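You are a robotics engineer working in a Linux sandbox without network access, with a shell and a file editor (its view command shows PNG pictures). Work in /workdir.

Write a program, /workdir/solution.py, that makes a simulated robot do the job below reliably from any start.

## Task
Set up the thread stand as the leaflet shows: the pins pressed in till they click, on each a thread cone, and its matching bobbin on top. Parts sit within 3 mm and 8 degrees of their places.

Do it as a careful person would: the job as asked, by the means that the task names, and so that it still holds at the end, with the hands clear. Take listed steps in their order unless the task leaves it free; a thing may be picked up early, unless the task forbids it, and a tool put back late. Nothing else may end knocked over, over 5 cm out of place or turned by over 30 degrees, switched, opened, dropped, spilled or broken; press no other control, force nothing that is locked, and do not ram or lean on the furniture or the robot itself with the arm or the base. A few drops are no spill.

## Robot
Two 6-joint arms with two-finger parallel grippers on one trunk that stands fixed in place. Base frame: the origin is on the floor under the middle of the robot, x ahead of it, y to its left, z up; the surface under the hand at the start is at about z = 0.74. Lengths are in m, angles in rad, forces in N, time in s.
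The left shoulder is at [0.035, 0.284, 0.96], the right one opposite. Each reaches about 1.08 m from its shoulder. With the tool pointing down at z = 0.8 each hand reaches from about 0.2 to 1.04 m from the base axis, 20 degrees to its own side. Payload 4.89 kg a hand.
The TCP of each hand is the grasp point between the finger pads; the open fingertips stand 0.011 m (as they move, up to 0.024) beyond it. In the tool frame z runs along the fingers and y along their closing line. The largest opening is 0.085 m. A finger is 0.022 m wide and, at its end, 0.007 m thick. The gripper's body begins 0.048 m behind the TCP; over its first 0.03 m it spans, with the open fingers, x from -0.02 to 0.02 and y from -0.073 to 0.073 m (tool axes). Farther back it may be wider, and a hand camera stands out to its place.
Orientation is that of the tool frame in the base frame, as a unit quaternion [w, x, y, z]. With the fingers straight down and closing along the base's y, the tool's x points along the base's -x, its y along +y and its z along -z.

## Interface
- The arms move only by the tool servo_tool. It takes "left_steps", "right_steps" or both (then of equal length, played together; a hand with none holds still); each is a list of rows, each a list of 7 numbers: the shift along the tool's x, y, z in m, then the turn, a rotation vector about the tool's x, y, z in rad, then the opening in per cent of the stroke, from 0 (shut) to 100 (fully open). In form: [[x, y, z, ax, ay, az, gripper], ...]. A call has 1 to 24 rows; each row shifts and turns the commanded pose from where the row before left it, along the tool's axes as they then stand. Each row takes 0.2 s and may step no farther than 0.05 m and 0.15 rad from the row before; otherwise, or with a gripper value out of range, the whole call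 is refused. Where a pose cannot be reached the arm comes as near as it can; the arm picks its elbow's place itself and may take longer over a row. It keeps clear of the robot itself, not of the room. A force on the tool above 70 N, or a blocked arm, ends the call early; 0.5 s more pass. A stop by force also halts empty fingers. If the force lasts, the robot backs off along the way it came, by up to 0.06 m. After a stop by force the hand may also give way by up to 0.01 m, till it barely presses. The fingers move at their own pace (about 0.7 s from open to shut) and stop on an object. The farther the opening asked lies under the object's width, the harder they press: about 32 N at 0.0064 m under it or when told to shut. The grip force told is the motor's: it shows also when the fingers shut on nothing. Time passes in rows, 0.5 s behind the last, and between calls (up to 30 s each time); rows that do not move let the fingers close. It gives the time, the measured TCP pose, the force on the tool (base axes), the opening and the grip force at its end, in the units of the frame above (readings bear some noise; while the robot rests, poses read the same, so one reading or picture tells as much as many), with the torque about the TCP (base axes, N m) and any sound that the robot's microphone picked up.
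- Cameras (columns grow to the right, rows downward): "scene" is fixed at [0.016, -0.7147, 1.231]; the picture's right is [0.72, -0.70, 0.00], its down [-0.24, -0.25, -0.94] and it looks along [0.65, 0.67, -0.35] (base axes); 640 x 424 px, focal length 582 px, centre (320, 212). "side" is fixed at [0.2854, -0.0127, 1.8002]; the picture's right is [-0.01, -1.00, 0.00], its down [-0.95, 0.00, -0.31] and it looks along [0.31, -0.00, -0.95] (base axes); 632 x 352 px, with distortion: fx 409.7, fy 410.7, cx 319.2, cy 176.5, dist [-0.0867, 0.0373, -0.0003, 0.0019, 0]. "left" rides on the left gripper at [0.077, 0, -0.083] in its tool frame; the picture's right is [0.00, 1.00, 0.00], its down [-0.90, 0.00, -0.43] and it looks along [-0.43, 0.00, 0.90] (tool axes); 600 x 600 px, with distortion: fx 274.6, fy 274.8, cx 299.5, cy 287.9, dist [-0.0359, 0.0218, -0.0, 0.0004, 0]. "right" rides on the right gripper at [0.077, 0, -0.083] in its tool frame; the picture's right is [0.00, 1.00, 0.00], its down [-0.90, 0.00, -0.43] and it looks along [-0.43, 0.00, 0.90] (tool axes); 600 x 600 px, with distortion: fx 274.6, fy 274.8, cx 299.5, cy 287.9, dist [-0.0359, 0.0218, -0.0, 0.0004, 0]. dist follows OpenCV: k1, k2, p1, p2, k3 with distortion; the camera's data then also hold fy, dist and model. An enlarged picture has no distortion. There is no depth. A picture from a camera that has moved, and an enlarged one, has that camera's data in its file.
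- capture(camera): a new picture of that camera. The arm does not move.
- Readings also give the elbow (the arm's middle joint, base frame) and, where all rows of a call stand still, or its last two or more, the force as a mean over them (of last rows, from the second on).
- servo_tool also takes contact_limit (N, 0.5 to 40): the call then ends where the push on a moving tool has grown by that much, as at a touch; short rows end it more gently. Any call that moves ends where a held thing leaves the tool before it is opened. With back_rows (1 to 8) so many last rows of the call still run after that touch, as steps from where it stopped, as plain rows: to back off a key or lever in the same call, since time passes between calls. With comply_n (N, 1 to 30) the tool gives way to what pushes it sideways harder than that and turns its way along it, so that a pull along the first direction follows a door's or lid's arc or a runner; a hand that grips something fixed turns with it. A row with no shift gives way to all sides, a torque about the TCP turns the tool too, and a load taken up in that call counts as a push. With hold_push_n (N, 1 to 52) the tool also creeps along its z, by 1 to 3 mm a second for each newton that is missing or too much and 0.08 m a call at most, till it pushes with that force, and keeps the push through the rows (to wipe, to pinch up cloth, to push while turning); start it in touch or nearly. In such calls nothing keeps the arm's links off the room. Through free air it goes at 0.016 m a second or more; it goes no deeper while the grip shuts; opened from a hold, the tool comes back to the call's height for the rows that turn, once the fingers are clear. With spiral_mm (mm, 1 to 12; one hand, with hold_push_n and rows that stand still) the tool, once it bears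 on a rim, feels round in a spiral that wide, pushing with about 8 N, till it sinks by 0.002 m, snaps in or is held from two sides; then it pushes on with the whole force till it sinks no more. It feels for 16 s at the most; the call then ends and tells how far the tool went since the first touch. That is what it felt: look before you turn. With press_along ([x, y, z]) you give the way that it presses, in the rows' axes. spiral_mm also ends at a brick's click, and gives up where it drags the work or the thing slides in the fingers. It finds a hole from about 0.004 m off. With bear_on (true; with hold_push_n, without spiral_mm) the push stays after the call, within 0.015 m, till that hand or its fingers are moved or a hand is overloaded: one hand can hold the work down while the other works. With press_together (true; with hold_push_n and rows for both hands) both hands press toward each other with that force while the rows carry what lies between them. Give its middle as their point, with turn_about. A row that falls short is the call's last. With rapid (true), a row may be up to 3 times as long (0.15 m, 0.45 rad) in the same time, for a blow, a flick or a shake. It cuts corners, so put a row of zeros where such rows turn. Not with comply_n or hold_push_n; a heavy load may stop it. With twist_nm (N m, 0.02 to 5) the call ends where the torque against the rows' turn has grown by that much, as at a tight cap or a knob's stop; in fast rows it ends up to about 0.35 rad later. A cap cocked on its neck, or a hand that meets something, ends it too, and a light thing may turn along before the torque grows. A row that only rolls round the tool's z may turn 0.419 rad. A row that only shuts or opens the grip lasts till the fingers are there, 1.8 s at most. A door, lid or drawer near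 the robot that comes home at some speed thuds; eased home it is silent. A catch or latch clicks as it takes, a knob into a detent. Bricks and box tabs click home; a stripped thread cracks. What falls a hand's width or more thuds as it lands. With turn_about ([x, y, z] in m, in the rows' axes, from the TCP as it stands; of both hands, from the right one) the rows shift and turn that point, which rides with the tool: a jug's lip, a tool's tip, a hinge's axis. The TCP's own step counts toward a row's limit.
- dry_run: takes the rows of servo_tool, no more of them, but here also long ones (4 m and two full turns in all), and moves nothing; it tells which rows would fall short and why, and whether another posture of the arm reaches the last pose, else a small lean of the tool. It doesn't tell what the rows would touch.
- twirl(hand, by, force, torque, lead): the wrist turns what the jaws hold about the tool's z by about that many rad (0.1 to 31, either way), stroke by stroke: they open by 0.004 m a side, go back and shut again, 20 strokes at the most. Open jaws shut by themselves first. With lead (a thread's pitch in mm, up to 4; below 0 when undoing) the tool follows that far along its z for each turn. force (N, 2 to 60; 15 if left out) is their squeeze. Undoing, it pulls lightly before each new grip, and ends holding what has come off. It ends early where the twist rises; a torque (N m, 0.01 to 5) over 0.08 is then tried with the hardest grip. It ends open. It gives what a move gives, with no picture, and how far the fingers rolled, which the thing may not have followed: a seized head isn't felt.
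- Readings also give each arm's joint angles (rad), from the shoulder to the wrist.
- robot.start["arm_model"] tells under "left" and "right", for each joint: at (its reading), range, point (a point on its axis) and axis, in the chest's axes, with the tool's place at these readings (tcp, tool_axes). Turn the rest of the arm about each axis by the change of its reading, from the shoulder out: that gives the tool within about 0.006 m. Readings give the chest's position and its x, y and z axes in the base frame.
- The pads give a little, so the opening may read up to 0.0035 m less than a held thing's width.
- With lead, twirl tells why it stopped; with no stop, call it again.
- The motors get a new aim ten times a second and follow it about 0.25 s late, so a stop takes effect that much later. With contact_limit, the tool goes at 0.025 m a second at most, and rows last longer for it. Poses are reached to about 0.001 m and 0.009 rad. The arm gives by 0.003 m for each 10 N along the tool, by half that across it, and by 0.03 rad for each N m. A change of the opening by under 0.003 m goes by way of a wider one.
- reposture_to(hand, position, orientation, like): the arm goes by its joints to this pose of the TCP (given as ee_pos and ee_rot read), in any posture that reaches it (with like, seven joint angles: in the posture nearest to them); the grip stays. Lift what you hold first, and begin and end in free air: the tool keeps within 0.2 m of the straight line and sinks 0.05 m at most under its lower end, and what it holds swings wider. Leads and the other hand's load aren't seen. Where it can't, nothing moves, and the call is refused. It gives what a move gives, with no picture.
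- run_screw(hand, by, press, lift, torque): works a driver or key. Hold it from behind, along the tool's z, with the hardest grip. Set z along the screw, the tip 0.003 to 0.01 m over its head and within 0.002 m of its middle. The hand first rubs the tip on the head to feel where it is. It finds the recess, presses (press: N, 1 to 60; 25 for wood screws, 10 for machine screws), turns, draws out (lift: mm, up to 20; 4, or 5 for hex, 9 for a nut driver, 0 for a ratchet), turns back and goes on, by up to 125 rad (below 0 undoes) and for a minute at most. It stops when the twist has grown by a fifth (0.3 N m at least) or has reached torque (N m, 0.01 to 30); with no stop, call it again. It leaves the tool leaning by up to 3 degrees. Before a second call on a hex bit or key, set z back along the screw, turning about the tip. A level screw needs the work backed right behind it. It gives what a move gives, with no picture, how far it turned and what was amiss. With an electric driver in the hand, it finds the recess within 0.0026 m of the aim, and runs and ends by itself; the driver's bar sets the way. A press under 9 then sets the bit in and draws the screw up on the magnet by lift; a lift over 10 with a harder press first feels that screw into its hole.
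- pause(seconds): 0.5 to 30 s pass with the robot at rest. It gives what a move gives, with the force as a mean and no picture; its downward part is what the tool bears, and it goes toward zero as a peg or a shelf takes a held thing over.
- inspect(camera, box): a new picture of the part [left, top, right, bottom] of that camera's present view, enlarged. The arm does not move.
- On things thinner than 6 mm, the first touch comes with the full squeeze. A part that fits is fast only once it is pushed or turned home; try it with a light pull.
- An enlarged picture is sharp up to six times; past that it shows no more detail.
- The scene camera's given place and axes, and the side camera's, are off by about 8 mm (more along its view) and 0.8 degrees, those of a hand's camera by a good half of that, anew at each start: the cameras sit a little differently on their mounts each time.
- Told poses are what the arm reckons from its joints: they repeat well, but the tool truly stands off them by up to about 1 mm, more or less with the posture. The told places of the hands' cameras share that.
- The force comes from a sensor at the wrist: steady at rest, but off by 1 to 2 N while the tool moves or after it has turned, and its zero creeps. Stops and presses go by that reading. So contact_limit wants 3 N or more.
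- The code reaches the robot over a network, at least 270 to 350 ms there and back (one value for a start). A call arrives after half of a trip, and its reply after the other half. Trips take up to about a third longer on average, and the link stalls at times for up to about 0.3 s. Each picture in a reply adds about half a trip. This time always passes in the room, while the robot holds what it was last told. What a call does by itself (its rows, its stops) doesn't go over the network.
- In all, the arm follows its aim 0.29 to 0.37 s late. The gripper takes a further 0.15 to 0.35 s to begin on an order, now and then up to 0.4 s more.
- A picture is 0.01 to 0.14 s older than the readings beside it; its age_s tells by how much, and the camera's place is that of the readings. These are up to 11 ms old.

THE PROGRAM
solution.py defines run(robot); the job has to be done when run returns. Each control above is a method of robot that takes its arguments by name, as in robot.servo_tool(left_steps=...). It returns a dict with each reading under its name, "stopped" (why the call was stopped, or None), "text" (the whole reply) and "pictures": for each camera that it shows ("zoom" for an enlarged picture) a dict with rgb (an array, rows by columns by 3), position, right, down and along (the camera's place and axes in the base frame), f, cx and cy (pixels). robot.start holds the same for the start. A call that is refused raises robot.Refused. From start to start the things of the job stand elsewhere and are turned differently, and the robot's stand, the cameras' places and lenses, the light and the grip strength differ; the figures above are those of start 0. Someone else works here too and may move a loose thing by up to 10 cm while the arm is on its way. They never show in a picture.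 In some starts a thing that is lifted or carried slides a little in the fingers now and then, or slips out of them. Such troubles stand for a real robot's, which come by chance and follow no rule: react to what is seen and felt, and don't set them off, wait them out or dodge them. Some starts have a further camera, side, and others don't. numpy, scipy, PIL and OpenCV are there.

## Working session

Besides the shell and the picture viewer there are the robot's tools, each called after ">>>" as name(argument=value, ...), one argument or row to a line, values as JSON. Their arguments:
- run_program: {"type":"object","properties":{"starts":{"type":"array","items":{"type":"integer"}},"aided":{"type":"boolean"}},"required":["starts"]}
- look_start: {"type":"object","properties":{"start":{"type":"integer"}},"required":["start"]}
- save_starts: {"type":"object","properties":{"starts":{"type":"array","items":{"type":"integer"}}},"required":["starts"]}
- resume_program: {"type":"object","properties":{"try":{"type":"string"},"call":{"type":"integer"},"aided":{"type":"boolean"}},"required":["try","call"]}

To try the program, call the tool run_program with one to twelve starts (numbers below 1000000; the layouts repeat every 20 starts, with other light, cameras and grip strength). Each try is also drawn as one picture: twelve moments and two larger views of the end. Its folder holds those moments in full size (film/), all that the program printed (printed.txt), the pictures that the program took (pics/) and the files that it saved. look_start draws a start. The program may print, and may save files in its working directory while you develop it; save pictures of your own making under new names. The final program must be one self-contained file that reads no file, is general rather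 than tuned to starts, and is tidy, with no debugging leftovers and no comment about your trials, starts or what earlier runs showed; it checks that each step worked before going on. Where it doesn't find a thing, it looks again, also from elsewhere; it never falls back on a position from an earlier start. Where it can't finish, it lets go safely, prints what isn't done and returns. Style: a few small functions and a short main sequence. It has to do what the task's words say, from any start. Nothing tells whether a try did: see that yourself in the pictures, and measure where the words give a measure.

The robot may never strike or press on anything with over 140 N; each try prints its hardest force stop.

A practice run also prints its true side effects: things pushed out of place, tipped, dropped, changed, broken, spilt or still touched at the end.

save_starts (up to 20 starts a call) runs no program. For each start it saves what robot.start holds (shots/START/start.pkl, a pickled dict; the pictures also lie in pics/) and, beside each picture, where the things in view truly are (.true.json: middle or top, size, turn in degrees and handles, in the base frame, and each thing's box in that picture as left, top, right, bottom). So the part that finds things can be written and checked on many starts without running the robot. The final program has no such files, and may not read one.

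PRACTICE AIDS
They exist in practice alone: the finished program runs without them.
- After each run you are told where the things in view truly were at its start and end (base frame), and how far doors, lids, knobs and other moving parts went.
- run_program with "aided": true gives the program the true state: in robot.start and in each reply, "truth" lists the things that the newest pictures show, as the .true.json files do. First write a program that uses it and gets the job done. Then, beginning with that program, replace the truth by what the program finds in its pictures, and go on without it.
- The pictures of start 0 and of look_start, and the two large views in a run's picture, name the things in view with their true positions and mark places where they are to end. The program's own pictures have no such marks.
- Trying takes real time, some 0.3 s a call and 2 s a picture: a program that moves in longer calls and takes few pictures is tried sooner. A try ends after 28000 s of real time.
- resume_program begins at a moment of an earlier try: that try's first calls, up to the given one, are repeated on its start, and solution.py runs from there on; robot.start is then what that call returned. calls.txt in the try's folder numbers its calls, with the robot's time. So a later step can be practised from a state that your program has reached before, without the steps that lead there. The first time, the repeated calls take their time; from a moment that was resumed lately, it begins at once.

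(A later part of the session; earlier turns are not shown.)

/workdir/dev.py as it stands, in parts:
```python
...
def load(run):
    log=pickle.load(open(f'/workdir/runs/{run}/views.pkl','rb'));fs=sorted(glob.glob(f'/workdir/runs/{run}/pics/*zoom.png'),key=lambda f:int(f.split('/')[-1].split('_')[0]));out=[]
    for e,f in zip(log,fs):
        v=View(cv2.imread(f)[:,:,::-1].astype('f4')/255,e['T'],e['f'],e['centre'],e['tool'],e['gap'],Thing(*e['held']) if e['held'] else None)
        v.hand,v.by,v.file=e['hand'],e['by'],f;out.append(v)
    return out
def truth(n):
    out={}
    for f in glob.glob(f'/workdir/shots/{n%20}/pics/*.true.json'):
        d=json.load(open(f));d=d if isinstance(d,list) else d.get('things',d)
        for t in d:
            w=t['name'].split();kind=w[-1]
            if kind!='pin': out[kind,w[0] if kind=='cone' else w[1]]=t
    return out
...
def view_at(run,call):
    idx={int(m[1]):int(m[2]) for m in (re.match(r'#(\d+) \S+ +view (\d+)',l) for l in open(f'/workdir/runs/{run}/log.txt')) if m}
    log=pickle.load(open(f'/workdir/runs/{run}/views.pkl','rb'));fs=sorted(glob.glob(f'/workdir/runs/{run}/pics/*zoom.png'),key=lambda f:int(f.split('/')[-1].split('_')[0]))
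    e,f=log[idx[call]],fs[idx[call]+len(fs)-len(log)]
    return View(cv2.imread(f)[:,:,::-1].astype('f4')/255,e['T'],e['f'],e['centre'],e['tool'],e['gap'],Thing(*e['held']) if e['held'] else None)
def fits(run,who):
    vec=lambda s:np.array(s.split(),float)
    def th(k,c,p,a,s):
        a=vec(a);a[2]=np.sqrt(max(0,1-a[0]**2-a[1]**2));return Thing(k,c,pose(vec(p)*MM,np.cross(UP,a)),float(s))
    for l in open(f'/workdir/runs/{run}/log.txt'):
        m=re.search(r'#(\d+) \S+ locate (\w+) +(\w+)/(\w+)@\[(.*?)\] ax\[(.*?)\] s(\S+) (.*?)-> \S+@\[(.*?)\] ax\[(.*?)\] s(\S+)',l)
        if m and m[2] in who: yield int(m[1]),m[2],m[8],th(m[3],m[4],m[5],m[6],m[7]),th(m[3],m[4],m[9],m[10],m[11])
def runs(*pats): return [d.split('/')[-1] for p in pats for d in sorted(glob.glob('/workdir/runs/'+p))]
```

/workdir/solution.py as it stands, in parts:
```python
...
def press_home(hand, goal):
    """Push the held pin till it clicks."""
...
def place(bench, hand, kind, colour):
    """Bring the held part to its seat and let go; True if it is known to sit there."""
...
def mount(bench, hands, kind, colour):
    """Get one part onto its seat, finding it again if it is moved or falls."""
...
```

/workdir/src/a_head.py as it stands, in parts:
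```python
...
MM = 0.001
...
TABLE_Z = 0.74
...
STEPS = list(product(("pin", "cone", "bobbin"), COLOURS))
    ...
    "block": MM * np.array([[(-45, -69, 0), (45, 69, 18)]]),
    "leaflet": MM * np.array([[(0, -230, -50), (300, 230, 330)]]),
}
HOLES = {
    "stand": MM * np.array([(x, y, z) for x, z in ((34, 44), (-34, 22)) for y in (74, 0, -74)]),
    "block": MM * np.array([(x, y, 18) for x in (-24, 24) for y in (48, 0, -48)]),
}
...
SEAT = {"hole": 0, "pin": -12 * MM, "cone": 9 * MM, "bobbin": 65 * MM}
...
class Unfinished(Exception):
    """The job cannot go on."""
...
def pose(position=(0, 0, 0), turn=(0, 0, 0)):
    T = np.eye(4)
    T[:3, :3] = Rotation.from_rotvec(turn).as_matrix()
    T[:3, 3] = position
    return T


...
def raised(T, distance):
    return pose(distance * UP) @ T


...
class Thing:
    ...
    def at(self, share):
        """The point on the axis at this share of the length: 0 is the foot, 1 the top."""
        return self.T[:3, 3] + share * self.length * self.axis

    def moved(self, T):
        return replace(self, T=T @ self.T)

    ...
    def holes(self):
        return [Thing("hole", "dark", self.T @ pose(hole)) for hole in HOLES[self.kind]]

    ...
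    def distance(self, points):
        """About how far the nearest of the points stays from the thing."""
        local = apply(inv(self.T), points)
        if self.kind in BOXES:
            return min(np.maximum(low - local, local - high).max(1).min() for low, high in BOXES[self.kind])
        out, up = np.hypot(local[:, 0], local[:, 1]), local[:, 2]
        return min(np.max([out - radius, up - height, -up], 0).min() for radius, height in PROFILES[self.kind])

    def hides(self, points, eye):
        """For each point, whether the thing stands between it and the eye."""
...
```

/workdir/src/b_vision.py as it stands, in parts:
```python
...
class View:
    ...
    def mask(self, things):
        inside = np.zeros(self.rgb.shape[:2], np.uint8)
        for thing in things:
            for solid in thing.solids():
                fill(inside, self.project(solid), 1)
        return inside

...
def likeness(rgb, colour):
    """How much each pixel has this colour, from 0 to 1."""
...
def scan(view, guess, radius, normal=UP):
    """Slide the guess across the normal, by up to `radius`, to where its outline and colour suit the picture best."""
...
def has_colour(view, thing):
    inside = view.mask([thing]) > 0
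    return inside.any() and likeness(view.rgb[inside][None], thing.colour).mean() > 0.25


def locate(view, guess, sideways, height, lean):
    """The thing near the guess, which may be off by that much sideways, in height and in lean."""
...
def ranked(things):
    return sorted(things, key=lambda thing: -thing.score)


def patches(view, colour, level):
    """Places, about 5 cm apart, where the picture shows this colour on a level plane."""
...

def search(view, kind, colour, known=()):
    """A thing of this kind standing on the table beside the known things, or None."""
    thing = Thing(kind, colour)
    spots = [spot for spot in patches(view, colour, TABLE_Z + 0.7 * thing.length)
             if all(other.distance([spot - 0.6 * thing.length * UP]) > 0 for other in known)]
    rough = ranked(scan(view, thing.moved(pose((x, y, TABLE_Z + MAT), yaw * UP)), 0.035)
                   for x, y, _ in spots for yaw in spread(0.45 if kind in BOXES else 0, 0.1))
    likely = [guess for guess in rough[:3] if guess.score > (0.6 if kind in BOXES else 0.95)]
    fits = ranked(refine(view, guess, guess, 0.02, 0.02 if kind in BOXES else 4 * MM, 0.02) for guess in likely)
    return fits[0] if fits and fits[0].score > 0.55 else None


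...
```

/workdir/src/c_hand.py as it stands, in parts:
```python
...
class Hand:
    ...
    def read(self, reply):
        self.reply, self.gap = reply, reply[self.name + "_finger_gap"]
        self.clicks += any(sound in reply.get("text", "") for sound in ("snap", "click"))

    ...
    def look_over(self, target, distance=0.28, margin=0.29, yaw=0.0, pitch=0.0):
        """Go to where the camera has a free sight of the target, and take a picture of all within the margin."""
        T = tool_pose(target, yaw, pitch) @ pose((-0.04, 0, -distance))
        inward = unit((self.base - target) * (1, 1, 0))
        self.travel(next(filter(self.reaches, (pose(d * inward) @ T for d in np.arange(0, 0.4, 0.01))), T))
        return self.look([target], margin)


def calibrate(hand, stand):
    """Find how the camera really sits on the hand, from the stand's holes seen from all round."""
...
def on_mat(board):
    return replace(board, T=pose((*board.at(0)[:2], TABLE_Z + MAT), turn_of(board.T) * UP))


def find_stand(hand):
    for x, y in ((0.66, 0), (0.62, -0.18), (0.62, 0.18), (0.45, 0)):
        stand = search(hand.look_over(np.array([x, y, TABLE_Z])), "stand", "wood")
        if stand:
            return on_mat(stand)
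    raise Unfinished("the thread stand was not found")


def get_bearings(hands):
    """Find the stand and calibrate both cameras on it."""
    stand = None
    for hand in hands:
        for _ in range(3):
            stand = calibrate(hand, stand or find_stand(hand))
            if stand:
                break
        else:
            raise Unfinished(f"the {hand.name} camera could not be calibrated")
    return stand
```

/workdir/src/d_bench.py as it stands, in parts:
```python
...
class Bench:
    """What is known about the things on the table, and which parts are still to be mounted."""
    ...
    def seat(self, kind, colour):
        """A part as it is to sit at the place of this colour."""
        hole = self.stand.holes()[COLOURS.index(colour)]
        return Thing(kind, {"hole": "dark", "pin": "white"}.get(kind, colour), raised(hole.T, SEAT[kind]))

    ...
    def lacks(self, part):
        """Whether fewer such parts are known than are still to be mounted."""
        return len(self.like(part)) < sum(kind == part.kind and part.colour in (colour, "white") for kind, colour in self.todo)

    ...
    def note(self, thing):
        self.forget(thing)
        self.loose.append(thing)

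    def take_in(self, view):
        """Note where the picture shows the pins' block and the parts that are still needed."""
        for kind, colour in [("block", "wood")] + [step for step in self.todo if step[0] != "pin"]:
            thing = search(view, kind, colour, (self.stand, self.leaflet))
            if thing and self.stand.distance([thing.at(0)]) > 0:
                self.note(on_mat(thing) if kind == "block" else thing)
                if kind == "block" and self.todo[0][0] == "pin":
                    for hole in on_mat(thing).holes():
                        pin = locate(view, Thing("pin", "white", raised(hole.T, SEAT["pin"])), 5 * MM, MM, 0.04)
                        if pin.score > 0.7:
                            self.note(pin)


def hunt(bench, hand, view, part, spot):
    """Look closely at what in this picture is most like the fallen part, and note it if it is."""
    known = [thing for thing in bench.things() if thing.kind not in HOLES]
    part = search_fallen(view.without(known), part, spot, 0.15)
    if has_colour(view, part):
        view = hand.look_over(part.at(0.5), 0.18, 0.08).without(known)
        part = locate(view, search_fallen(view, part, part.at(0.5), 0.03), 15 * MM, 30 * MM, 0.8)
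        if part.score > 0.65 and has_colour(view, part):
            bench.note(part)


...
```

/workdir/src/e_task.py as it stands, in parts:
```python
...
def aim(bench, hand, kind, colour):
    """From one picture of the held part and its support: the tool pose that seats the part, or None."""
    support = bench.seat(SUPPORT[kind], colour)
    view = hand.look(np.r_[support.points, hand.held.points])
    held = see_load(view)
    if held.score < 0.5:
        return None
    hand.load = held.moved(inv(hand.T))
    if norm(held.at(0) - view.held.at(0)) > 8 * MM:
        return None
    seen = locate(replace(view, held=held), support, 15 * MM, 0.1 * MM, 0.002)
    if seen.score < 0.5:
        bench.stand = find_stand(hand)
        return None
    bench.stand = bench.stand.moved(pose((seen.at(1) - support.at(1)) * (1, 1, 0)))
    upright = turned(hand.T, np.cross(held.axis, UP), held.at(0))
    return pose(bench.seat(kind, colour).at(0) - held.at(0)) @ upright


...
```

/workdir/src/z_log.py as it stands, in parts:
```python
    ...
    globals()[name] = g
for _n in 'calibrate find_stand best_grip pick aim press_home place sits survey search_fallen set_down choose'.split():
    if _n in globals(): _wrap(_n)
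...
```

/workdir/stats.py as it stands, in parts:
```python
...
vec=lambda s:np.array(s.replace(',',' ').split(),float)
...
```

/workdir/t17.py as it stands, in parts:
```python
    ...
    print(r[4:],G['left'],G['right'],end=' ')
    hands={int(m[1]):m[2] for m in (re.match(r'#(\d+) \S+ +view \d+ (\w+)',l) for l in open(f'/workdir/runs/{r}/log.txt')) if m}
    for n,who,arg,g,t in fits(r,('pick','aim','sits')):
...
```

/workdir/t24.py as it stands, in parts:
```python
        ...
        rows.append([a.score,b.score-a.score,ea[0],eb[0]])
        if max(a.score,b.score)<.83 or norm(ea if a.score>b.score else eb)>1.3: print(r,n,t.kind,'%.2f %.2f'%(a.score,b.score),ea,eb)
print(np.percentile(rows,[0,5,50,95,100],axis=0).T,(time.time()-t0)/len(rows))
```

>>> run_program(
  starts=[3,14],
  aided=true,
)

```text
start 3: the program ran to its end; ended at 573 s after 248 calls; force stops 0; side effects: none; picture: runs/011_start3/film.png
truly, at the start (base frame, m): red thread cone middle [0.664, 0.248, 0.771], turned 13.0 degrees; large red bobbin middle [0.533, -0.148, 0.749], turned 21.0 degrees; orange thread cone middle [0.774, -0.016, 0.771], turned -142.0 degrees; large orange bobbin middle [0.487, -0.183, 0.749], turned -29.0 degrees; yellow thread cone middle [0.561, 0.262, 0.771], turned 22.0 degrees; large yellow bobbin middle [0.742, -0.109, 0.749], turned 115.0 degrees; green thread cone middle [0.466, 0.076, 0.771], turned -23.0 degrees; large green bobbin middle [0.49, -0.259, 0.749], turned -90.0 degrees; blue thread cone middle [0.451, 0.173, 0.771], turned -64.0 degrees; large blue bobbin middle [0.53, -0.355, 0.749], turned -17.0 degrees; purple thread cone middle [0.679, 0.14, 0.771], turned 141.0 degrees; large purple bobbin middle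 [0.465, -0.333, 0.749], turned -53.0 degrees; spool pin middle [0.688, -0.217, 0.798], turned -90.0 degrees; spool pin middle [0.688, -0.265, 0.798], turned -90.0 degrees; spool pin middle [0.688, -0.313, 0.798], turned -90.0 degrees; spool pin middle [0.736, -0.217, 0.798], turned -90.0 degrees
truly, at the end (base frame, m): red thread cone middle [0.672, 0.044, 0.824], turned -17.0 degrees; large red bobbin middle [0.672, 0.044, 0.858], turned 21.0 degrees; orange thread cone middle [0.671, -0.03, 0.824], turned -157.0 degrees; large orange bobbin middle [0.487, -0.183, 0.749], turned -29.0 degrees; yellow thread cone middle [0.672, -0.105, 0.824], turned 7.0 degrees; large yellow bobbin middle [0.742, -0.109, 0.749], turned 115.0 degrees; green thread cone middle [0.604, 0.045, 0.802], turned -22.0 degrees; large green bobbin middle [0.49, -0.259, 0.749], turned -90.0 degrees; blue thread cone middle [0.604, -0.03, 0.802], turned -63.0 degrees; large blue bobbin middle [0.53, -0.355, 0.749], turned -17.0 degrees; purple thread cone middle [0.603, -0.103, 0.802], turned 141.0 degrees; large purple bobbin middle [0.465, -0.333, 0.749], turned -53.0 degrees; spool pin middle [0.672, 0.044, 0.824], turned -91.0 degrees; spool pin middle [0.671, -0.104, 0.824], turned -105.0 degrees; spool pin middle [0.604, -0.03, 0.802], turned -91.0 degrees; spool pin middle [0.671, -0.03, 0.824], turned -90.0 degrees
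Stopped: no orange bobbin was found within reach. Not done: orange bobbin, yellow bobbin, green bobbin, blue bobbin, purple bobbin
t [248, 572.9] cpu 99

start 14: the program ran to its end; ended at 739 s after 329 calls; force stops 0; side effects: none; picture: runs/011_start14/film.png
truly, at the start (base frame, m): red thread cone middle [0.59, 0.224, 0.771], turned -149.0 degrees; large red bobbin middle [0.602, -0.363, 0.749], turned 68.0 degrees; orange thread cone middle [0.69, 0.115, 0.771], turned 21.0 degrees; large orange bobbin middle [0.507, -0.194, 0.749], turned -9.0 degrees; yellow thread cone middle [0.842, 0.184, 0.771], turned -61.0 degrees; large yellow bobbin middle [0.496, -0.312, 0.749], turned -141.0 degrees; green thread cone middle [0.519, 0.002, 0.771], turned 138.0 degrees; large green bobbin middle [0.664, -0.326, 0.749], turned -178.0 degrees; blue thread cone middle [0.811, -0.061, 0.771], turned -109.0 degrees; large blue bobbin middle [0.844, -0.155, 0.749], turned -35.0 degrees; purple thread cone middle [0.827, 0.073, 0.771], turned -78.0 degrees; large purple bobbin middle [0.544, -0.147, 0.749], turned 52.0 degrees; spool pin middle [0.738, -0.317, 0.798], turned -90.0 degrees; spool pin middle [0.738, -0.365, 0.798], turned -90.0 degrees; spool pin middle [0.738, -0.413, 0.798], turned -90.0 degrees; spool pin middle [0.786, -0.317, 0.798], turned -90.0 degrees
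truly, at the end (base frame, m): red thread cone middle [0.72, -0.056, 0.824], turned -149.0 degrees; large red bobbin middle [0.721, -0.056, 0.858], turned 84.0 degrees; orange thread cone middle [0.721, -0.131, 0.824], turned 21.0 degrees; large orange bobbin middle [0.721, -0.131, 0.858], turned -10.0 degrees; yellow thread cone middle [0.721, -0.204, 0.824], turned -106.0 degrees; large yellow bobbin middle [0.721, -0.205, 0.858], turned -127.0 degrees; green thread cone middle [0.653, -0.057, 0.802], turned 137.0 degrees; large green bobbin middle [0.653, -0.057, 0.836], turned -163.0 degrees; blue thread cone middle [0.653, -0.13, 0.802], turned -109.0 degrees; large blue bobbin middle [0.653, -0.13, 0.836], turned -36.0 degrees; purple thread cone middle [0.653, -0.203, 0.802], turned -97.0 degrees; large purple bobbin middle [0.653, -0.204, 0.836], turned 52.0 degrees; spool pin middle [0.721, -0.056, 0.824], turned -76.0 degrees; spool pin middle [0.721, -0.204, 0.824], turned -75.0 degrees; spool pin middle [0.653, -0.13, 0.802], turned -90.0 degrees; spool pin middle [0.721, -0.131, 0.824], turned -46.0 degrees
The thread stand is set up.
t [329, 739.1] cpu 93
```

```bash
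cd /workdir; grep "note\|orange" runs/011_start3/log.txt | grep -v "cone/orange.*->" | cut -c1-170 | tail -42
```

```text
#66 t=177 aim place  right pin orange -> T[673.2 -30.  866. ][ 0.791  0.001 -0.001] (0.5s)
#73 t=189 place mount  right pin orange -> True (0.6s)
#162 t=372         TRUE orange thread cone [0.774, -0.017, 0.771] tilt 0 [0.743, 0.799]
#163 t=375         TRUE orange thread cone [0.685, -0.039, 0.927] tilt 1 [0.898, 0.955]
#164 t=375 aim place  left cone orange -> T[670.8 -31.2 850.2][-0.527 -0.     0.005] (0.6s)
#165 t=377         TRUE orange thread cone [0.671, -0.03, 0.907] tilt 0 [0.879, 0.935]
#166 t=382         TRUE orange thread cone [0.672, -0.031, 0.824] tilt 0 [0.796, 0.852]
#168 t=384         TRUE orange thread cone [0.671, -0.03, 0.824] tilt 0 [0.796, 0.852]
#170 t=386 place mount  left cone orange -> True (1.0s)
#245 t=544 survey mount  (right left) (bobbin/orange@[671.5 -31.5 852. ] ax[0. 0. 1.] s0.00) -> None (0.0s)
#245 t=544 best_grip choose  (right left) bobbin/orange@[ 486.7 -184.1  743. ] ax[-0.  0.  1.] s0.86 bobbin/orange@[671.5 -31.5 852. ] ax[0. 0. 1.] s0.00 -> (left T[ 486.
#245 t=544 choose mount  (right left) bobbin/orange@[671.5 -31.5 852. ] ax[0. 0. 1.] s0.00 -> (bobbin/orange@[ 486.7 -184.1  743. ] ax[-0.  0.  1.] s0.86 bobbin/orange@[6
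#245 t=544 best_grip pick  (right left) bobbin/orange@[ 486.7 -184.1  743. ] ax[-0.  0.  1.] s0.86 bobbin/orange@[671.5 -31.5 852. ] ax[0. 0. 1.] s0.00 -> (left T[ 486.7 
#247 t=549 locate pick  bobbin/orange@[ 486.7 -184.1  743. ] ax[-0.  0.  1.] s0.86 0.012 0.006 0.25 -> bobbin/orange@[ 486.8 -184.   743.1] ax[-0.003  0.     1.   ] s0.83
#247 t=549 best_grip pick  (left) bobbin/orange@[ 486.8 -184.   743.1] ax[-0.003  0.     1.   ] s0.83 bobbin/orange@[671.5 -31.5 852. ] ax[0. 0. 1.] s0.00 -> (None None) 
#247 t=549 pick mount  (right left) bobbin/orange@[ 486.7 -184.1  743. ] ax[-0.  0.  1.] s0.86 bobbin/orange@[671.5 -31.5 852. ] ax[0. 0. 1.] s0.00 -> None (2.0s)
#247 t=549 survey mount  (right left) (bobbin/orange@[671.5 -31.5 852. ] ax[0. 0. 1.] s0.00) -> None (0.0s)
#247 t=549 best_grip choose  (right left) bobbin/orange@[ 486.8 -184.   743.1] ax[-0.003  0.     1.   ] s0.83 bobbin/orange@[671.5 -31.5 852. ] ax[0. 0. 1.] s0.00 -> (Non
#247 t=549 best_grip <genexpr>  (right left) bobbin/orange@[587.5 248.6 743. ] ax[0. 0. 1.] s0.83 bobbin/orange@[671.5 -31.5 852. ] ax[0. 0. 1.] s0.00 -> (left T[587.5 24
#247 t=549 best_grip choose  (right left) bobbin/orange@[ 486.8 -184.   743.1] ax[-0.003  0.     1.   ] s0.83 bobbin/orange@[587.5 248.6 743. ] ax[0. 0. 1.] s0.83 -> (Non
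#247 t=549 best_grip <genexpr>  (right left) bobbin/orange@[487.5 248.6 743. ] ax[0. 0. 1.] s0.83 bobbin/orange@[671.5 -31.5 852. ] ax[0. 0. 1.] s0.00 -> (left T[487.5 24
#247 t=549 best_grip choose  (right left) bobbin/orange@[ 486.8 -184.   743.1] ax[-0.003  0.     1.   ] s0.83 bobbin/orange@[487.5 248.6 743. ] ax[0. 0. 1.] s0.83 -> (Non
#247 t=549 best_grip <genexpr>  (right left) bobbin/orange@[587.5 208.6 743. ] ax[0. 0. 1.] s0.83 bobbin/orange@[671.5 -31.5 852. ] ax[0. 0. 1.] s0.00 -> (left T[587.5 20
#247 t=549 best_grip choose  (right left) bobbin/orange@[ 486.8 -184.   743.1] ax[-0.003  0.     1.   ] s0.83 bobbin/orange@[587.5 208.6 743. ] ax[0. 0. 1.] s0.83 -> (Non
#247 t=549 best_grip <genexpr>  (right left) bobbin/orange@[487.5 208.6 743. ] ax[0. 0. 1.] s0.83 bobbin/orange@[671.5 -31.5 852. ] ax[0. 0. 1.] s0.00 -> (left T[487.5 20
#247 t=549 best_grip choose  (right left) bobbin/orange@[ 486.8 -184.   743.1] ax[-0.003  0.     1.   ] s0.83 bobbin/orange@[487.5 208.6 743. ] ax[0. 0. 1.] s0.83 -> (Non
#247 t=549 best_grip <genexpr>  (right left) bobbin/orange@[487.5 168.6 743. ] ax[0. 0. 1.] s0.83 bobbin/orange@[671.5 -31.5 852. ] ax[0. 0. 1.] s0.00 -> (left T[487.5 16
#247 t=549 best_grip choose  (right left) bobbin/orange@[ 486.8 -184.   743.1] ax[-0.003  0.     1.   ] s0.83 bobbin/orange@[487.5 168.6 743. ] ax[0. 0. 1.] s0.83 -> (Non
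#247 t=549 best_grip <genexpr>  (right left) bobbin/orange@[487.5 128.6 743. ] ax[0. 0. 1.] s0.83 bobbin/orange@[671.5 -31.5 852. ] ax[0. 0. 1.] s0.00 -> (left T[487.5 12
#247 t=549 best_grip choose  (right left) bobbin/orange@[ 486.8 -184.   743.1] ax[-0.003  0.     1.   ] s0.83 bobbin/orange@[487.5 128.6 743. ] ax[0. 0. 1.] s0.83 -> (Non
#247 t=549 best_grip <genexpr>  (right left) bobbin/orange@[487.5  88.6 743. ] ax[0. 0. 1.] s0.83 bobbin/orange@[671.5 -31.5 852. ] ax[0. 0. 1.] s0.00 -> (left T[487.5  8
#247 t=549 best_grip choose  (right left) bobbin/orange@[ 486.8 -184.   743.1] ax[-0.003  0.     1.   ] s0.83 bobbin/orange@[487.5  88.6 743. ] ax[0. 0. 1.] s0.83 -> (Non
#247 t=549 best_grip <genexpr>  (right left) bobbin/orange@[487.5  48.6 743. ] ax[0. 0. 1.] s0.83 bobbin/orange@[671.5 -31.5 852. ] ax[0. 0. 1.] s0.00 -> (left T[487.5  4
#247 t=549 best_grip choose  (right left) bobbin/orange@[ 486.8 -184.   743.1] ax[-0.003  0.     1.   ] s0.83 bobbin/orange@[487.5  48.6 743. ] ax[0. 0. 1.] s0.83 -> (Non
#247 t=549 best_grip <genexpr>  (right left) bobbin/orange@[487.5   8.6 743. ] ax[0. 0. 1.] s0.83 bobbin/orange@[671.5 -31.5 852. ] ax[0. 0. 1.] s0.00 -> (left T[487.5   
#247 t=549 best_grip choose  (right left) bobbin/orange@[ 486.8 -184.   743.1] ax[-0.003  0.     1.   ] s0.83 bobbin/orange@[487.5   8.6 743. ] ax[0. 0. 1.] s0.83 -> (Non
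#247 t=549 best_grip <genexpr>  (right left) bobbin/orange@[587.5 168.6 743. ] ax[0. 0. 1.] s0.83 bobbin/orange@[671.5 -31.5 852. ] ax[0. 0. 1.] s0.00 -> (left T[587.5 16
#247 t=549 best_grip choose  (right left) bobbin/orange@[ 486.8 -184.   743.1] ax[-0.003  0.     1.   ] s0.83 bobbin/orange@[587.5 168.6 743. ] ax[0. 0. 1.] s0.83 -> (Non
#247 t=549 best_grip <genexpr>  (right left) bobbin/orange@[487.5 -31.4 743. ] ax[0. 0. 1.] s0.83 bobbin/orange@[671.5 -31.5 852. ] ax[0. 0. 1.] s0.00 -> (left T[487.5 -3
#247 t=549 best_grip choose  (right left) bobbin/orange@[ 486.8 -184.   743.1] ax[-0.003  0.     1.   ] s0.83 bobbin/orange@[487.5 -31.4 743. ] ax[0. 0. 1.] s0.83 -> (Non
#247 t=549 best_grip <genexpr>  (right left) bobbin/orange@[ 587.5 -311.4  743. ] ax[0. 0. 1.] s0.83 bobbin/orange@[671.5 -31.5 852. ] ax[0. 0. 1.] s0.00 -> (right T[ 587
#247 t=549 best_grip choose  (right left) bobbin/orange@[ 486.8 -184.   743.1] ax[-0.003  0.     1.   ] s0.83 bobbin/orange@[ 587.5 -311.4  743. ] ax[0. 0. 1.] s0.83 -> (
```

```bash
cd /workdir && grep " note " runs/011_start3/log.txt | sed -E 's/ +/ /g; s/ax\[[^]]*\]//' | cut -c1-100 | tail -n +8; sed -i "s/^for _n in 'calibrate find_stand best_grip/_wrap('best_grip', ('pick',))\nfor _n in 'calibrate find_stand/" src/z_log.py
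```

```text
#30 t=80 note bobbin/orange@[ 486.9 -184.5 743. ]  s0.80
#32 t=88 note block/wood@[ 662.9 -102.7 743. ]  s0.61
#32 t=88 note bobbin/yellow@[ 742.2 -110.5 743. ]  s0.60
#39 t=112 note block/wood@[ 713.6 -266.1 743. ]  s0.94
#39 t=112 note pin/white@[ 690.8 -265.3 749. ]  s0.81
#39 t=112 note pin/white@[ 690.9 -313.5 749. ]  s0.84
#39 t=112 note pin/white@[ 739.1 -265.1 749.1]  s0.86
#39 t=112 note pin/white@[ 739.2 -313.1 749.1]  s0.89
#39 t=112 note bobbin/green@[ 492.8 -259.7 742.9]  s0.88
#39 t=112 note bobbin/blue@[ 533.4 -355.7 742.8]  s0.90
#39 t=112 note bobbin/purple@[ 467.9 -333.6 742.8]  s0.97
#41 t=120 note pin/white@[ 690.2 -217.2 749. ]  s0.89
#41 t=120 note pin/white@[ 738.3 -217.1 749. ]  s0.92
```

```bash
cd /workdir && grep " note " runs/011_start3/log.txt | sed -E 's/ +/ /g; s/ax\[[^]]*\]//' | cut -c1-100 | head -7; cat > t27.py <<'EOF'
exec(open('dev.py').read())
v=view_at('011_start3',247)
stand=Thing('stand','wood',pose((.6375,-.0315,.743)));b=Bench(stand,STEPS[13:]);b.take_in(v)
for t in b.loose: print(t.kind,t.colour,t.at(0)*1000,t.score,has_colour(v,t))
EOF
python t27.py
```

```text
#30 t=80 note cone/red@[664.9 246.8 742.8]  s0.94
#30 t=80 note cone/orange@[775. -18. 742.9]  s0.93
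#30 t=80 note cone/yellow@[561.5 260.7 743. ]  s0.93
#30 t=80 note cone/green@[466.2 74.6 742.9]  s0.97
#30 t=80 note cone/blue@[451.3 171.6 743. ]  s0.94
#30 t=80 note cone/purple@[679.9 138.5 742.8]  s0.94
#30 t=80 note bobbin/red@[ 533. -149.6 743. ]  s0.79
block wood [ 487.69 -161.12  743.  ] 0.8875225696504094 False
bobbin orange [ 486.84 -183.99  743.05] 0.8289005534123904 True
bobbin green [ 489.74 -260.02  743.09] 0.828906744915336 True
```

```bash
cd /workdir && python - <<'EOF'
s=open('src/b_vision.py').read()
s=s.replace("""    return fits[0] if fits and fits[0].score > 0.55 else None""","""    return next((fit for fit in fits if fit.score > 0.6 and has_colour(view, fit)), None)""")
open('src/b_vision.py','w').write(s)
EOF
cat > t28.py <<'EOF'
exec(open('dev.py').read())
import collections
D=collections.defaultdict(list)
def share(view,thing):
    inside=view.mask([thing])>0;return likeness(view.rgb[inside][None],thing.colour).mean()
for r in runs('009*','010*','011*')[int(sys.argv[1])::2]:
    L=open(f'runs/{r}/log.txt').read();vec=lambda s:np.array(s.replace(',',' ').split(),float)
    st=vec(re.findall(r'calibrate get_bearings left.*-> \S+@\[(.*?)\]',L)[-1])*MM;stand=Thing('stand','wood',pose(st));b=Bench(stand,[])
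    P=collections.defaultdict(list)
    for k,t in truth(int(r.split('start')[1])).items(): P[k].append(t['centre'])
    for m in re.finditer(r'TRUE (\w+) (\w+) (\w+) \[(.*?)\]',L): P[m[3],m[1] if m[3]=='cone' else m[2]].append(vec(m[4]))
    P['block','wood']=[st+(.075,-.235,.009)];P['stand','wood']=[st+(0,0,.022)]
    vs=[v for v in load(r) if v.by=='survey' or v.by=='pick' and v.tool[2,3]>.9 and v.f<900]
    for v in [v for v in vs if v.by=='survey'][:7]+[v for v in vs if v.by=='pick'][5::3]:
        for k in P:
            f=search(v,*k,(stand,b.leaflet) if k[0]!='stand' else ())
            if not f or k[0]!='stand' and stand.distance([f.at(0)])<=0: continue
            e=norm(np.array(P[k])-f.at(.5),axis=1).min()
            if e>.012: print(r,v.file.split('/')[-1],v.by,k,(f.at(0)-st)*1000,'%.2f %.2f'%(f.score,share(v,f)),round(e*1000))
            else: D[k[0]].append((f.score,share(v,f)))
for k in D: print(k,len(D[k]),np.percentile(D[k],[0,5,25,50],axis=0).T.tolist().__repr__()[:0],*np.percentile(D[k],[0,5,25,50],axis=0).T)
EOF
time (python t28.py 0 > o1 2>&1 & python t28.py 1 > o2 2>&1; wait); cat o1 o2 | cut -c1-140 | tail -70
```

```text
010_start11 045_zoom.png survey ('block', 'wood') [24.85 49.6  -5.7 ] 0.62 1.00 289
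010_start13 045_zoom.png survey ('block', 'wood') [25.63 49.51 -7.69] 0.63 1.00 289
010_start3 044_zoom.png survey ('block', 'wood') [26.01 49.59 -4.1 ] 0.60 0.99 289
010_start3 188_zoom.png survey ('block', 'wood') [-23.95  48.69  -0.54] 0.60 0.99 300
010_start6 043_zoom.png survey ('block', 'wood') [25.96 49.24 -3.44] 0.64 1.00 288
010_start8 046_zoom.png survey ('block', 'wood') [25.55 49.2  -8.12] 0.68 0.99 289
011_start14 045_zoom.png survey ('block', 'wood') [26.21 48.99 -2.38] 0.67 0.99 288
cone 165  [0.6  0.86 0.92 0.94] [0.56 0.67 0.71 0.74]
bobbin 94  [0.65 0.72 0.82 0.86] [0.63 0.88 0.94 0.96]
stand 19  [0.6  0.81 0.86 0.9 ] [0.63 0.91 0.97 0.99]
block 22  [0.69 0.7  0.88 0.93] [0.66 0.7  0.77 0.94]
010_start10 044_zoom.png survey ('block', 'wood') [25.12 49.49 -2.2 ] 0.67 0.99 289
010_start10 213_zoom.png pick ('block', 'wood') [-51.98 157.48   1.79] 0.66 0.39 413
010_start12 044_zoom.png survey ('block', 'wood') [513.52 111.75   1.49] 0.74 0.95 559
010_start2 045_zoom.png survey ('block', 'wood') [25.15 49.34 -3.05] 0.66 1.00 289
010_start2 227_zoom.png survey ('block', 'wood') [513.91 108.05  -0.79] 0.76 0.95 557
010_start5 045_zoom.png survey ('block', 'wood') [26.33 49.49 -8.7 ] 0.72 0.98 289
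010_start7 254_zoom.png survey ('block', 'wood') [25.48 49.11 -3.99] 0.66 0.80 288
010_start9 045_zoom.png survey ('block', 'wood') [25.21 49.51 -4.98] 0.68 1.00 289
011_start3 045_zoom.png survey ('block', 'wood') [ 26.   -71.35  -5.85] 0.61 0.97 171
cone 170  [0.68 0.78 0.91 0.93] [0.56 0.65 0.71 0.73]
bobbin 105  [0.65 0.76 0.82 0.87] [0.64 0.84 0.94 0.96]
stand 22  [0.6  0.62 0.8  0.88] [0.62 0.74 0.9  0.98]
block 24  [0.69 0.69 0.72 0.92] [0.53 0.67 0.74 0.86]
real	7m9.965s
user	13m41.373s
sys	0m1.268s
```

```bash
cd /workdir && python - <<'EOF'
s=open('src/b_vision.py').read()
old=s[s.index('def search(view'):s.index('    rough = ranked(scan(view, thing.moved(pose((x, y, TABLE_Z')]
new='''def search(view, kind, colour, known=()):
    """A thing of this kind standing on the table beside the known things, or None."""
    def in_the_open(point):
        return not any(other.hides(point[None], view.eye)[0] for other in known)

    thing = Thing(kind, colour)
    spots = filter(in_the_open, patches(view, colour, TABLE_Z + 0.7 * thing.length))
'''
s=s.replace(old,new).replace("fit.score > 0.6 and has_colour(view, fit)), None)","fit.score > 0.55 and has_colour(view, fit) and in_the_open(fit.at(1))), None)").replace(".mean() > 0.25",".mean() > 0.3")
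open('src/b_vision.py','w').write(s)
s=open('src/a_head.py').read()
s=s.replace("(300, 230, 330)","(600, 230, 330)")
open('src/a_head.py','w').write(s)
s=open('src/d_bench.py').read()
old=s[s.index('    def take_in('):s.index('def hunt(')]
new='''    def take_in(self, view):
        """Note where the picture shows the parts that are still needed, standing on the table or in their block."""
        wanted = [step for step in self.todo if step[0] != "pin"] + [("block", "wood")] * self.lacks(Thing("pin", "white"))
        for thing in filter(None, (search(view, *names, (self.stand, self.leaflet)) for names in wanted)):
            self.note(on_mat(thing) if thing.kind == "block" else thing)
            for hole in on_mat(thing).holes():
                pin = locate(view, Thing("pin", "white", raised(hole.T, SEAT["pin"])), 5 * MM, MM, 0.04)
                if pin.score > 0.65 and has_colour(view, pin):
                    self.note(pin)


'''
s=s.replace(old,new)
open('src/d_bench.py','w').write(s)
s=open('src/a_head.py').read()
s=s.replace("for hole in HOLES[self.kind]]","for hole in HOLES.get(self.kind, ())]")
open('src/a_head.py','w').write(s)
s=open('src/c_hand.py').read()
old=s[s.index('def find_stand('):]
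new='''def find_stand(hand):
    for x, y in ((0.66, 0), (0.62, -0.18), (0.62, 0.18), (0.45, 0)):
        stand = search(hand.look_over(np.array([x, y, TABLE_Z])), "stand", "wood")
        if stand:
            return on_mat(stand)
    return None


def get_bearings(hands):
    """Find the stand and calibrate both cameras on it."""
    stand = None
    for hand in hands:
        for _ in range(3):
            stand = stand or find_stand(hand)
            stand = stand and calibrate(hand, stand)
            if stand:
                break
        else:
            raise Unfinished(f"the {hand.name} camera could not make out the thread stand")
    return stand
'''
s=s.replace(old,new)
open('src/c_hand.py','w').write(s)
s=open('src/e_task.py').read()
s=s.replace("bench.stand = find_stand(hand)\n","bench.stand = find_stand(hand) or bench.stand\n")
open('src/e_task.py','w').write(s)
EOF
cat src/[a-z]_*.py > solution.py; python t27.py; cat > t29.py <<'EOF'
exec(open('dev.py').read())
for r in runs('009*','010*','011*')[int(sys.argv[1])::2]:
    L=open(f'runs/{r}/log.txt').read();vec=lambda s:np.array(s.replace(',',' ').split(),float)
    st=vec(re.findall(r'calibrate get_bearings left.*-> \S+@\[(.*?)\]',L)[-1])*MM;b=Bench(Thing('stand','wood',pose(st)),list(STEPS));n=0
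    for v in load(r):
        if v.by=='pick': break
        if v.by=='survey': b.take_in(v);n+=1
    print(r,n,len(b.loose),{(s[0],b.seat(*s).colour) for s in STEPS if b.lacks(b.seat(*s))},[((t.at(0)-st)*1000).round() for t in b.loose if t.kind=='block'],np.array([t.score for t in b.loose if t.kind=='pin']))
EOF
time (python t29.py 0 > o1 2>&1 & python t29.py 1 > o2 2>&1; wait); cat o1 o2; python stats.py runs/011*
```

```text
bobbin orange [ 486.84 -183.99  743.05] 0.8289005534123904 True
bobbin green [ 489.74 -260.02  743.09] 0.828906744915336 True
009_start0 5 19 set() [array([  73., -235.,    0.])] [0.85 0.88 0.89 0.9  0.85 0.87]
010_start1 5 19 set() [array([  75., -235.,    0.])] [0.87 0.67 0.83 0.89 0.82 0.85]
010_start11 5 19 set() [array([  74., -236.,    0.])] [0.85 0.69 0.88 0.9  0.88 0.85]
010_start13 5 19 set() [array([  73., -237.,    0.])] [0.78 0.85 0.86 0.81 0.8  0.78]
010_start3 5 19 set() [array([  76., -234.,    0.])] [0.84 0.67 0.82 0.83 0.84 0.86]
010_start6 5 19 set() [array([  74., -234.,    0.])] [0.83 0.87 0.91 0.91 0.9  0.84]
010_start8 5 19 set() [array([  74., -235.,    0.])] [0.68 0.81 0.81 0.76 0.84 0.85]
011_start14 6 19 set() [array([  76., -235.,    0.])] [0.87 0.86 0.89 0.91 0.87 0.89]
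009_start4 5 19 set() [array([  74., -236.,    0.])] [0.87 0.65 0.87 0.9  0.86 0.93]
010_start10 5 19 set() [array([  74., -235.,    0.])] [0.88 0.88 0.7  0.78 0.77 0.83]
010_start12 5 19 set() [array([  72., -235.,    0.])] [0.86 0.68 0.83 0.87 0.83 0.9 ]
010_start2 5 19 set() [array([  73., -234.,    0.])] [0.68 0.8  0.89 0.68 0.86 0.87]
010_start5 5 19 set() [array([  74., -235.,    0.])] [0.76 0.9  0.93 0.79 0.9  0.92]
010_start7 5 19 set() [array([  74., -236.,    0.])] [0.8  0.84 0.84 0.86 0.86 0.88]
010_start9 5 19 set() [array([  73., -237.,    0.])] [0.82 0.92 0.89 0.86 0.86 0.85]
011_start3 6 19 set() [array([  77., -235.,    0.])] [0.86 0.83 0.81 0.84 0.86 0.89]
aim-support cone 7 score [0.89 0.89 0.91] xy [0.81 1.14 1.2 ] z [0. 0. 0. 0. 0.] tilt [0. 0. 0.]
aim-support hole 12 score [0.99 0.99 0.99] xy [0.3  1.79 2.56] z [0. 0. 0. 0. 0.] tilt [0. 0. 0.]
aim-support pin 12 score [0.73 0.74 0.84] xy [0.6  1.53 2.02] z [0. 0. 0. 0. 0.] tilt [0. 0. 0.]
force30 01snap 8 score [19.2 19.3 21.3] xy [1.28 2.52 2.62] z [ 8.5   8.68 10.15 13.57 14.1 ] tilt [0. 0. 0.]
force30 02snap 4 score [18.6  18.75 21.15] xy [1.24 1.62 1.66] z [10.   10.07 11.25 12.08 12.1 ] tilt [0. 0. 0.]
force4 01 8 score [19.3 19.3 21.4] xy [0.47 1.26 1.34] z [-4.   -3.75 -3.05 -2.51 -2.3 ] tilt [0. 0. 0.]
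force4 02 4 score [19.   19.03 21.25] xy [0.32 0.66 0.71] z [-4.6  -4.45 -3.4  -2.78 -2.7 ] tilt [0. 0. 0.]
force4 06 7 score [20.5  20.53 20.7 ] xy [0.4  0.88 0.91] z [0.4  0.52 1.   1.48 1.6 ] tilt [0. 0. 0.]
force4 08 6 score [20.5  20.5  20.65] xy [0.32 0.88 1.03] z [0.   0.03 0.4  0.98 1.1 ] tilt [0. 0. 0.]
force4 09 6 score [20.7 21.7 24.9] xy [0.53 0.87 0.92] z [0.2  0.23 0.4  0.9  0.9 ] tilt [0. 0. 0.]
pick bobbin 17 score [0.29 0.67 0.89] xy [0.2  3.68 8.69] z [-0.2  -0.2   0.1   0.94  1.5 ] tilt [0.46 4.8  9.16]
pick cone 24 score [0.9  0.9  0.94] xy [0.31 1.54 4.06] z [-0.4  -0.29  0.    0.3   0.4 ] tilt [0.08 0.13 0.24]
pick pin 24 score [0.86 0.87 0.93] xy [0.22 0.44 0.58] z [-0.3 -0.2  0.   0.2  0.2] tilt [0.06 0.31 0.41]
see_load bobbin 7 score [0.9  0.91 0.95] xy [0.36 0.5  0.5 ] z [-0.4  -0.34  0.1   0.34  0.4 ] tilt [0.   0.07 0.08]
see_load cone 12 score [0.9  0.91 0.93] xy [0.29 0.64 0.72] z [-0.6  -0.43 -0.1   0.05  0.1 ] tilt [0.21 0.33 0.38]
see_load pin 13 score [0.83 0.84 0.85] xy [0.3  1.08 1.49] z [-10.7   -5.     0.     0.92   1.4 ] tilt [0.08 0.25 0.35]
see_load-wide bobbin 7 score [0.9  0.91 0.96] xy [0.36 0.72 0.78] z [-0.1  -0.07  0.    0.1   0.1 ] tilt [0.11 0.34 0.4 ]
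see_load-wide cone 12 score [0.9  0.91 0.93] xy [0.32 0.64 0.64] z [-0.1 -0.1  0.   0.   0. ] tilt [0.24 0.51 0.59]
see_load-wide pin 13 score [0.58 0.73 0.85] xy [0.3  0.89 0.94] z [-0.1  -0.04  0.    0.26  0.5 ] tilt [0.13 3.64 8.06]
sits bobbin 7 score [0.81 0.83 0.87] xy [0.5  0.75 0.76] z [-0.2  -0.2   0.    0.07  0.1 ] tilt [0.08 0.12 0.13]
sits cone 12 score [0.91 0.92 0.94] xy [0.46 0.65 0.72] z [-0.4  -0.29  0.    0.15  0.2 ] tilt [0.18 0.29 0.29]
real	1m13.279s
user	2m22.014s
sys	0m2.120s
```

```bash
cd /workdir && sed -i 's/if pin.score > 0.65 and/if pin.score > 0.6 and/' src/d_bench.py && cat src/[a-z]_*.py > solution.py; cat > ev.sh <<'EOF'
#!/bin/bash
# unusual events in the given runs
for d in "$@"; do echo "== $d $(tail -1 $d/printed.txt)"; grep -E "left the tool|thud|pop|pick mount.*-> None|place mount.*False|aim place.*None|press_home.*False|set_down|search_fallen|find_stand aim|Traceback|stopped" $d/log.txt | grep -v "TOUCH$" | sed -E 's/ +/ /g; s/ax\[[^]]*\]//g; s/\([0-9.]+s\)//; s/\(right left\) //; s/the commanded pose.*//' | cut -c1-170 | head -${N:-14}; done
EOF
chmod +x ev.sh
```

```text
(no output)
```

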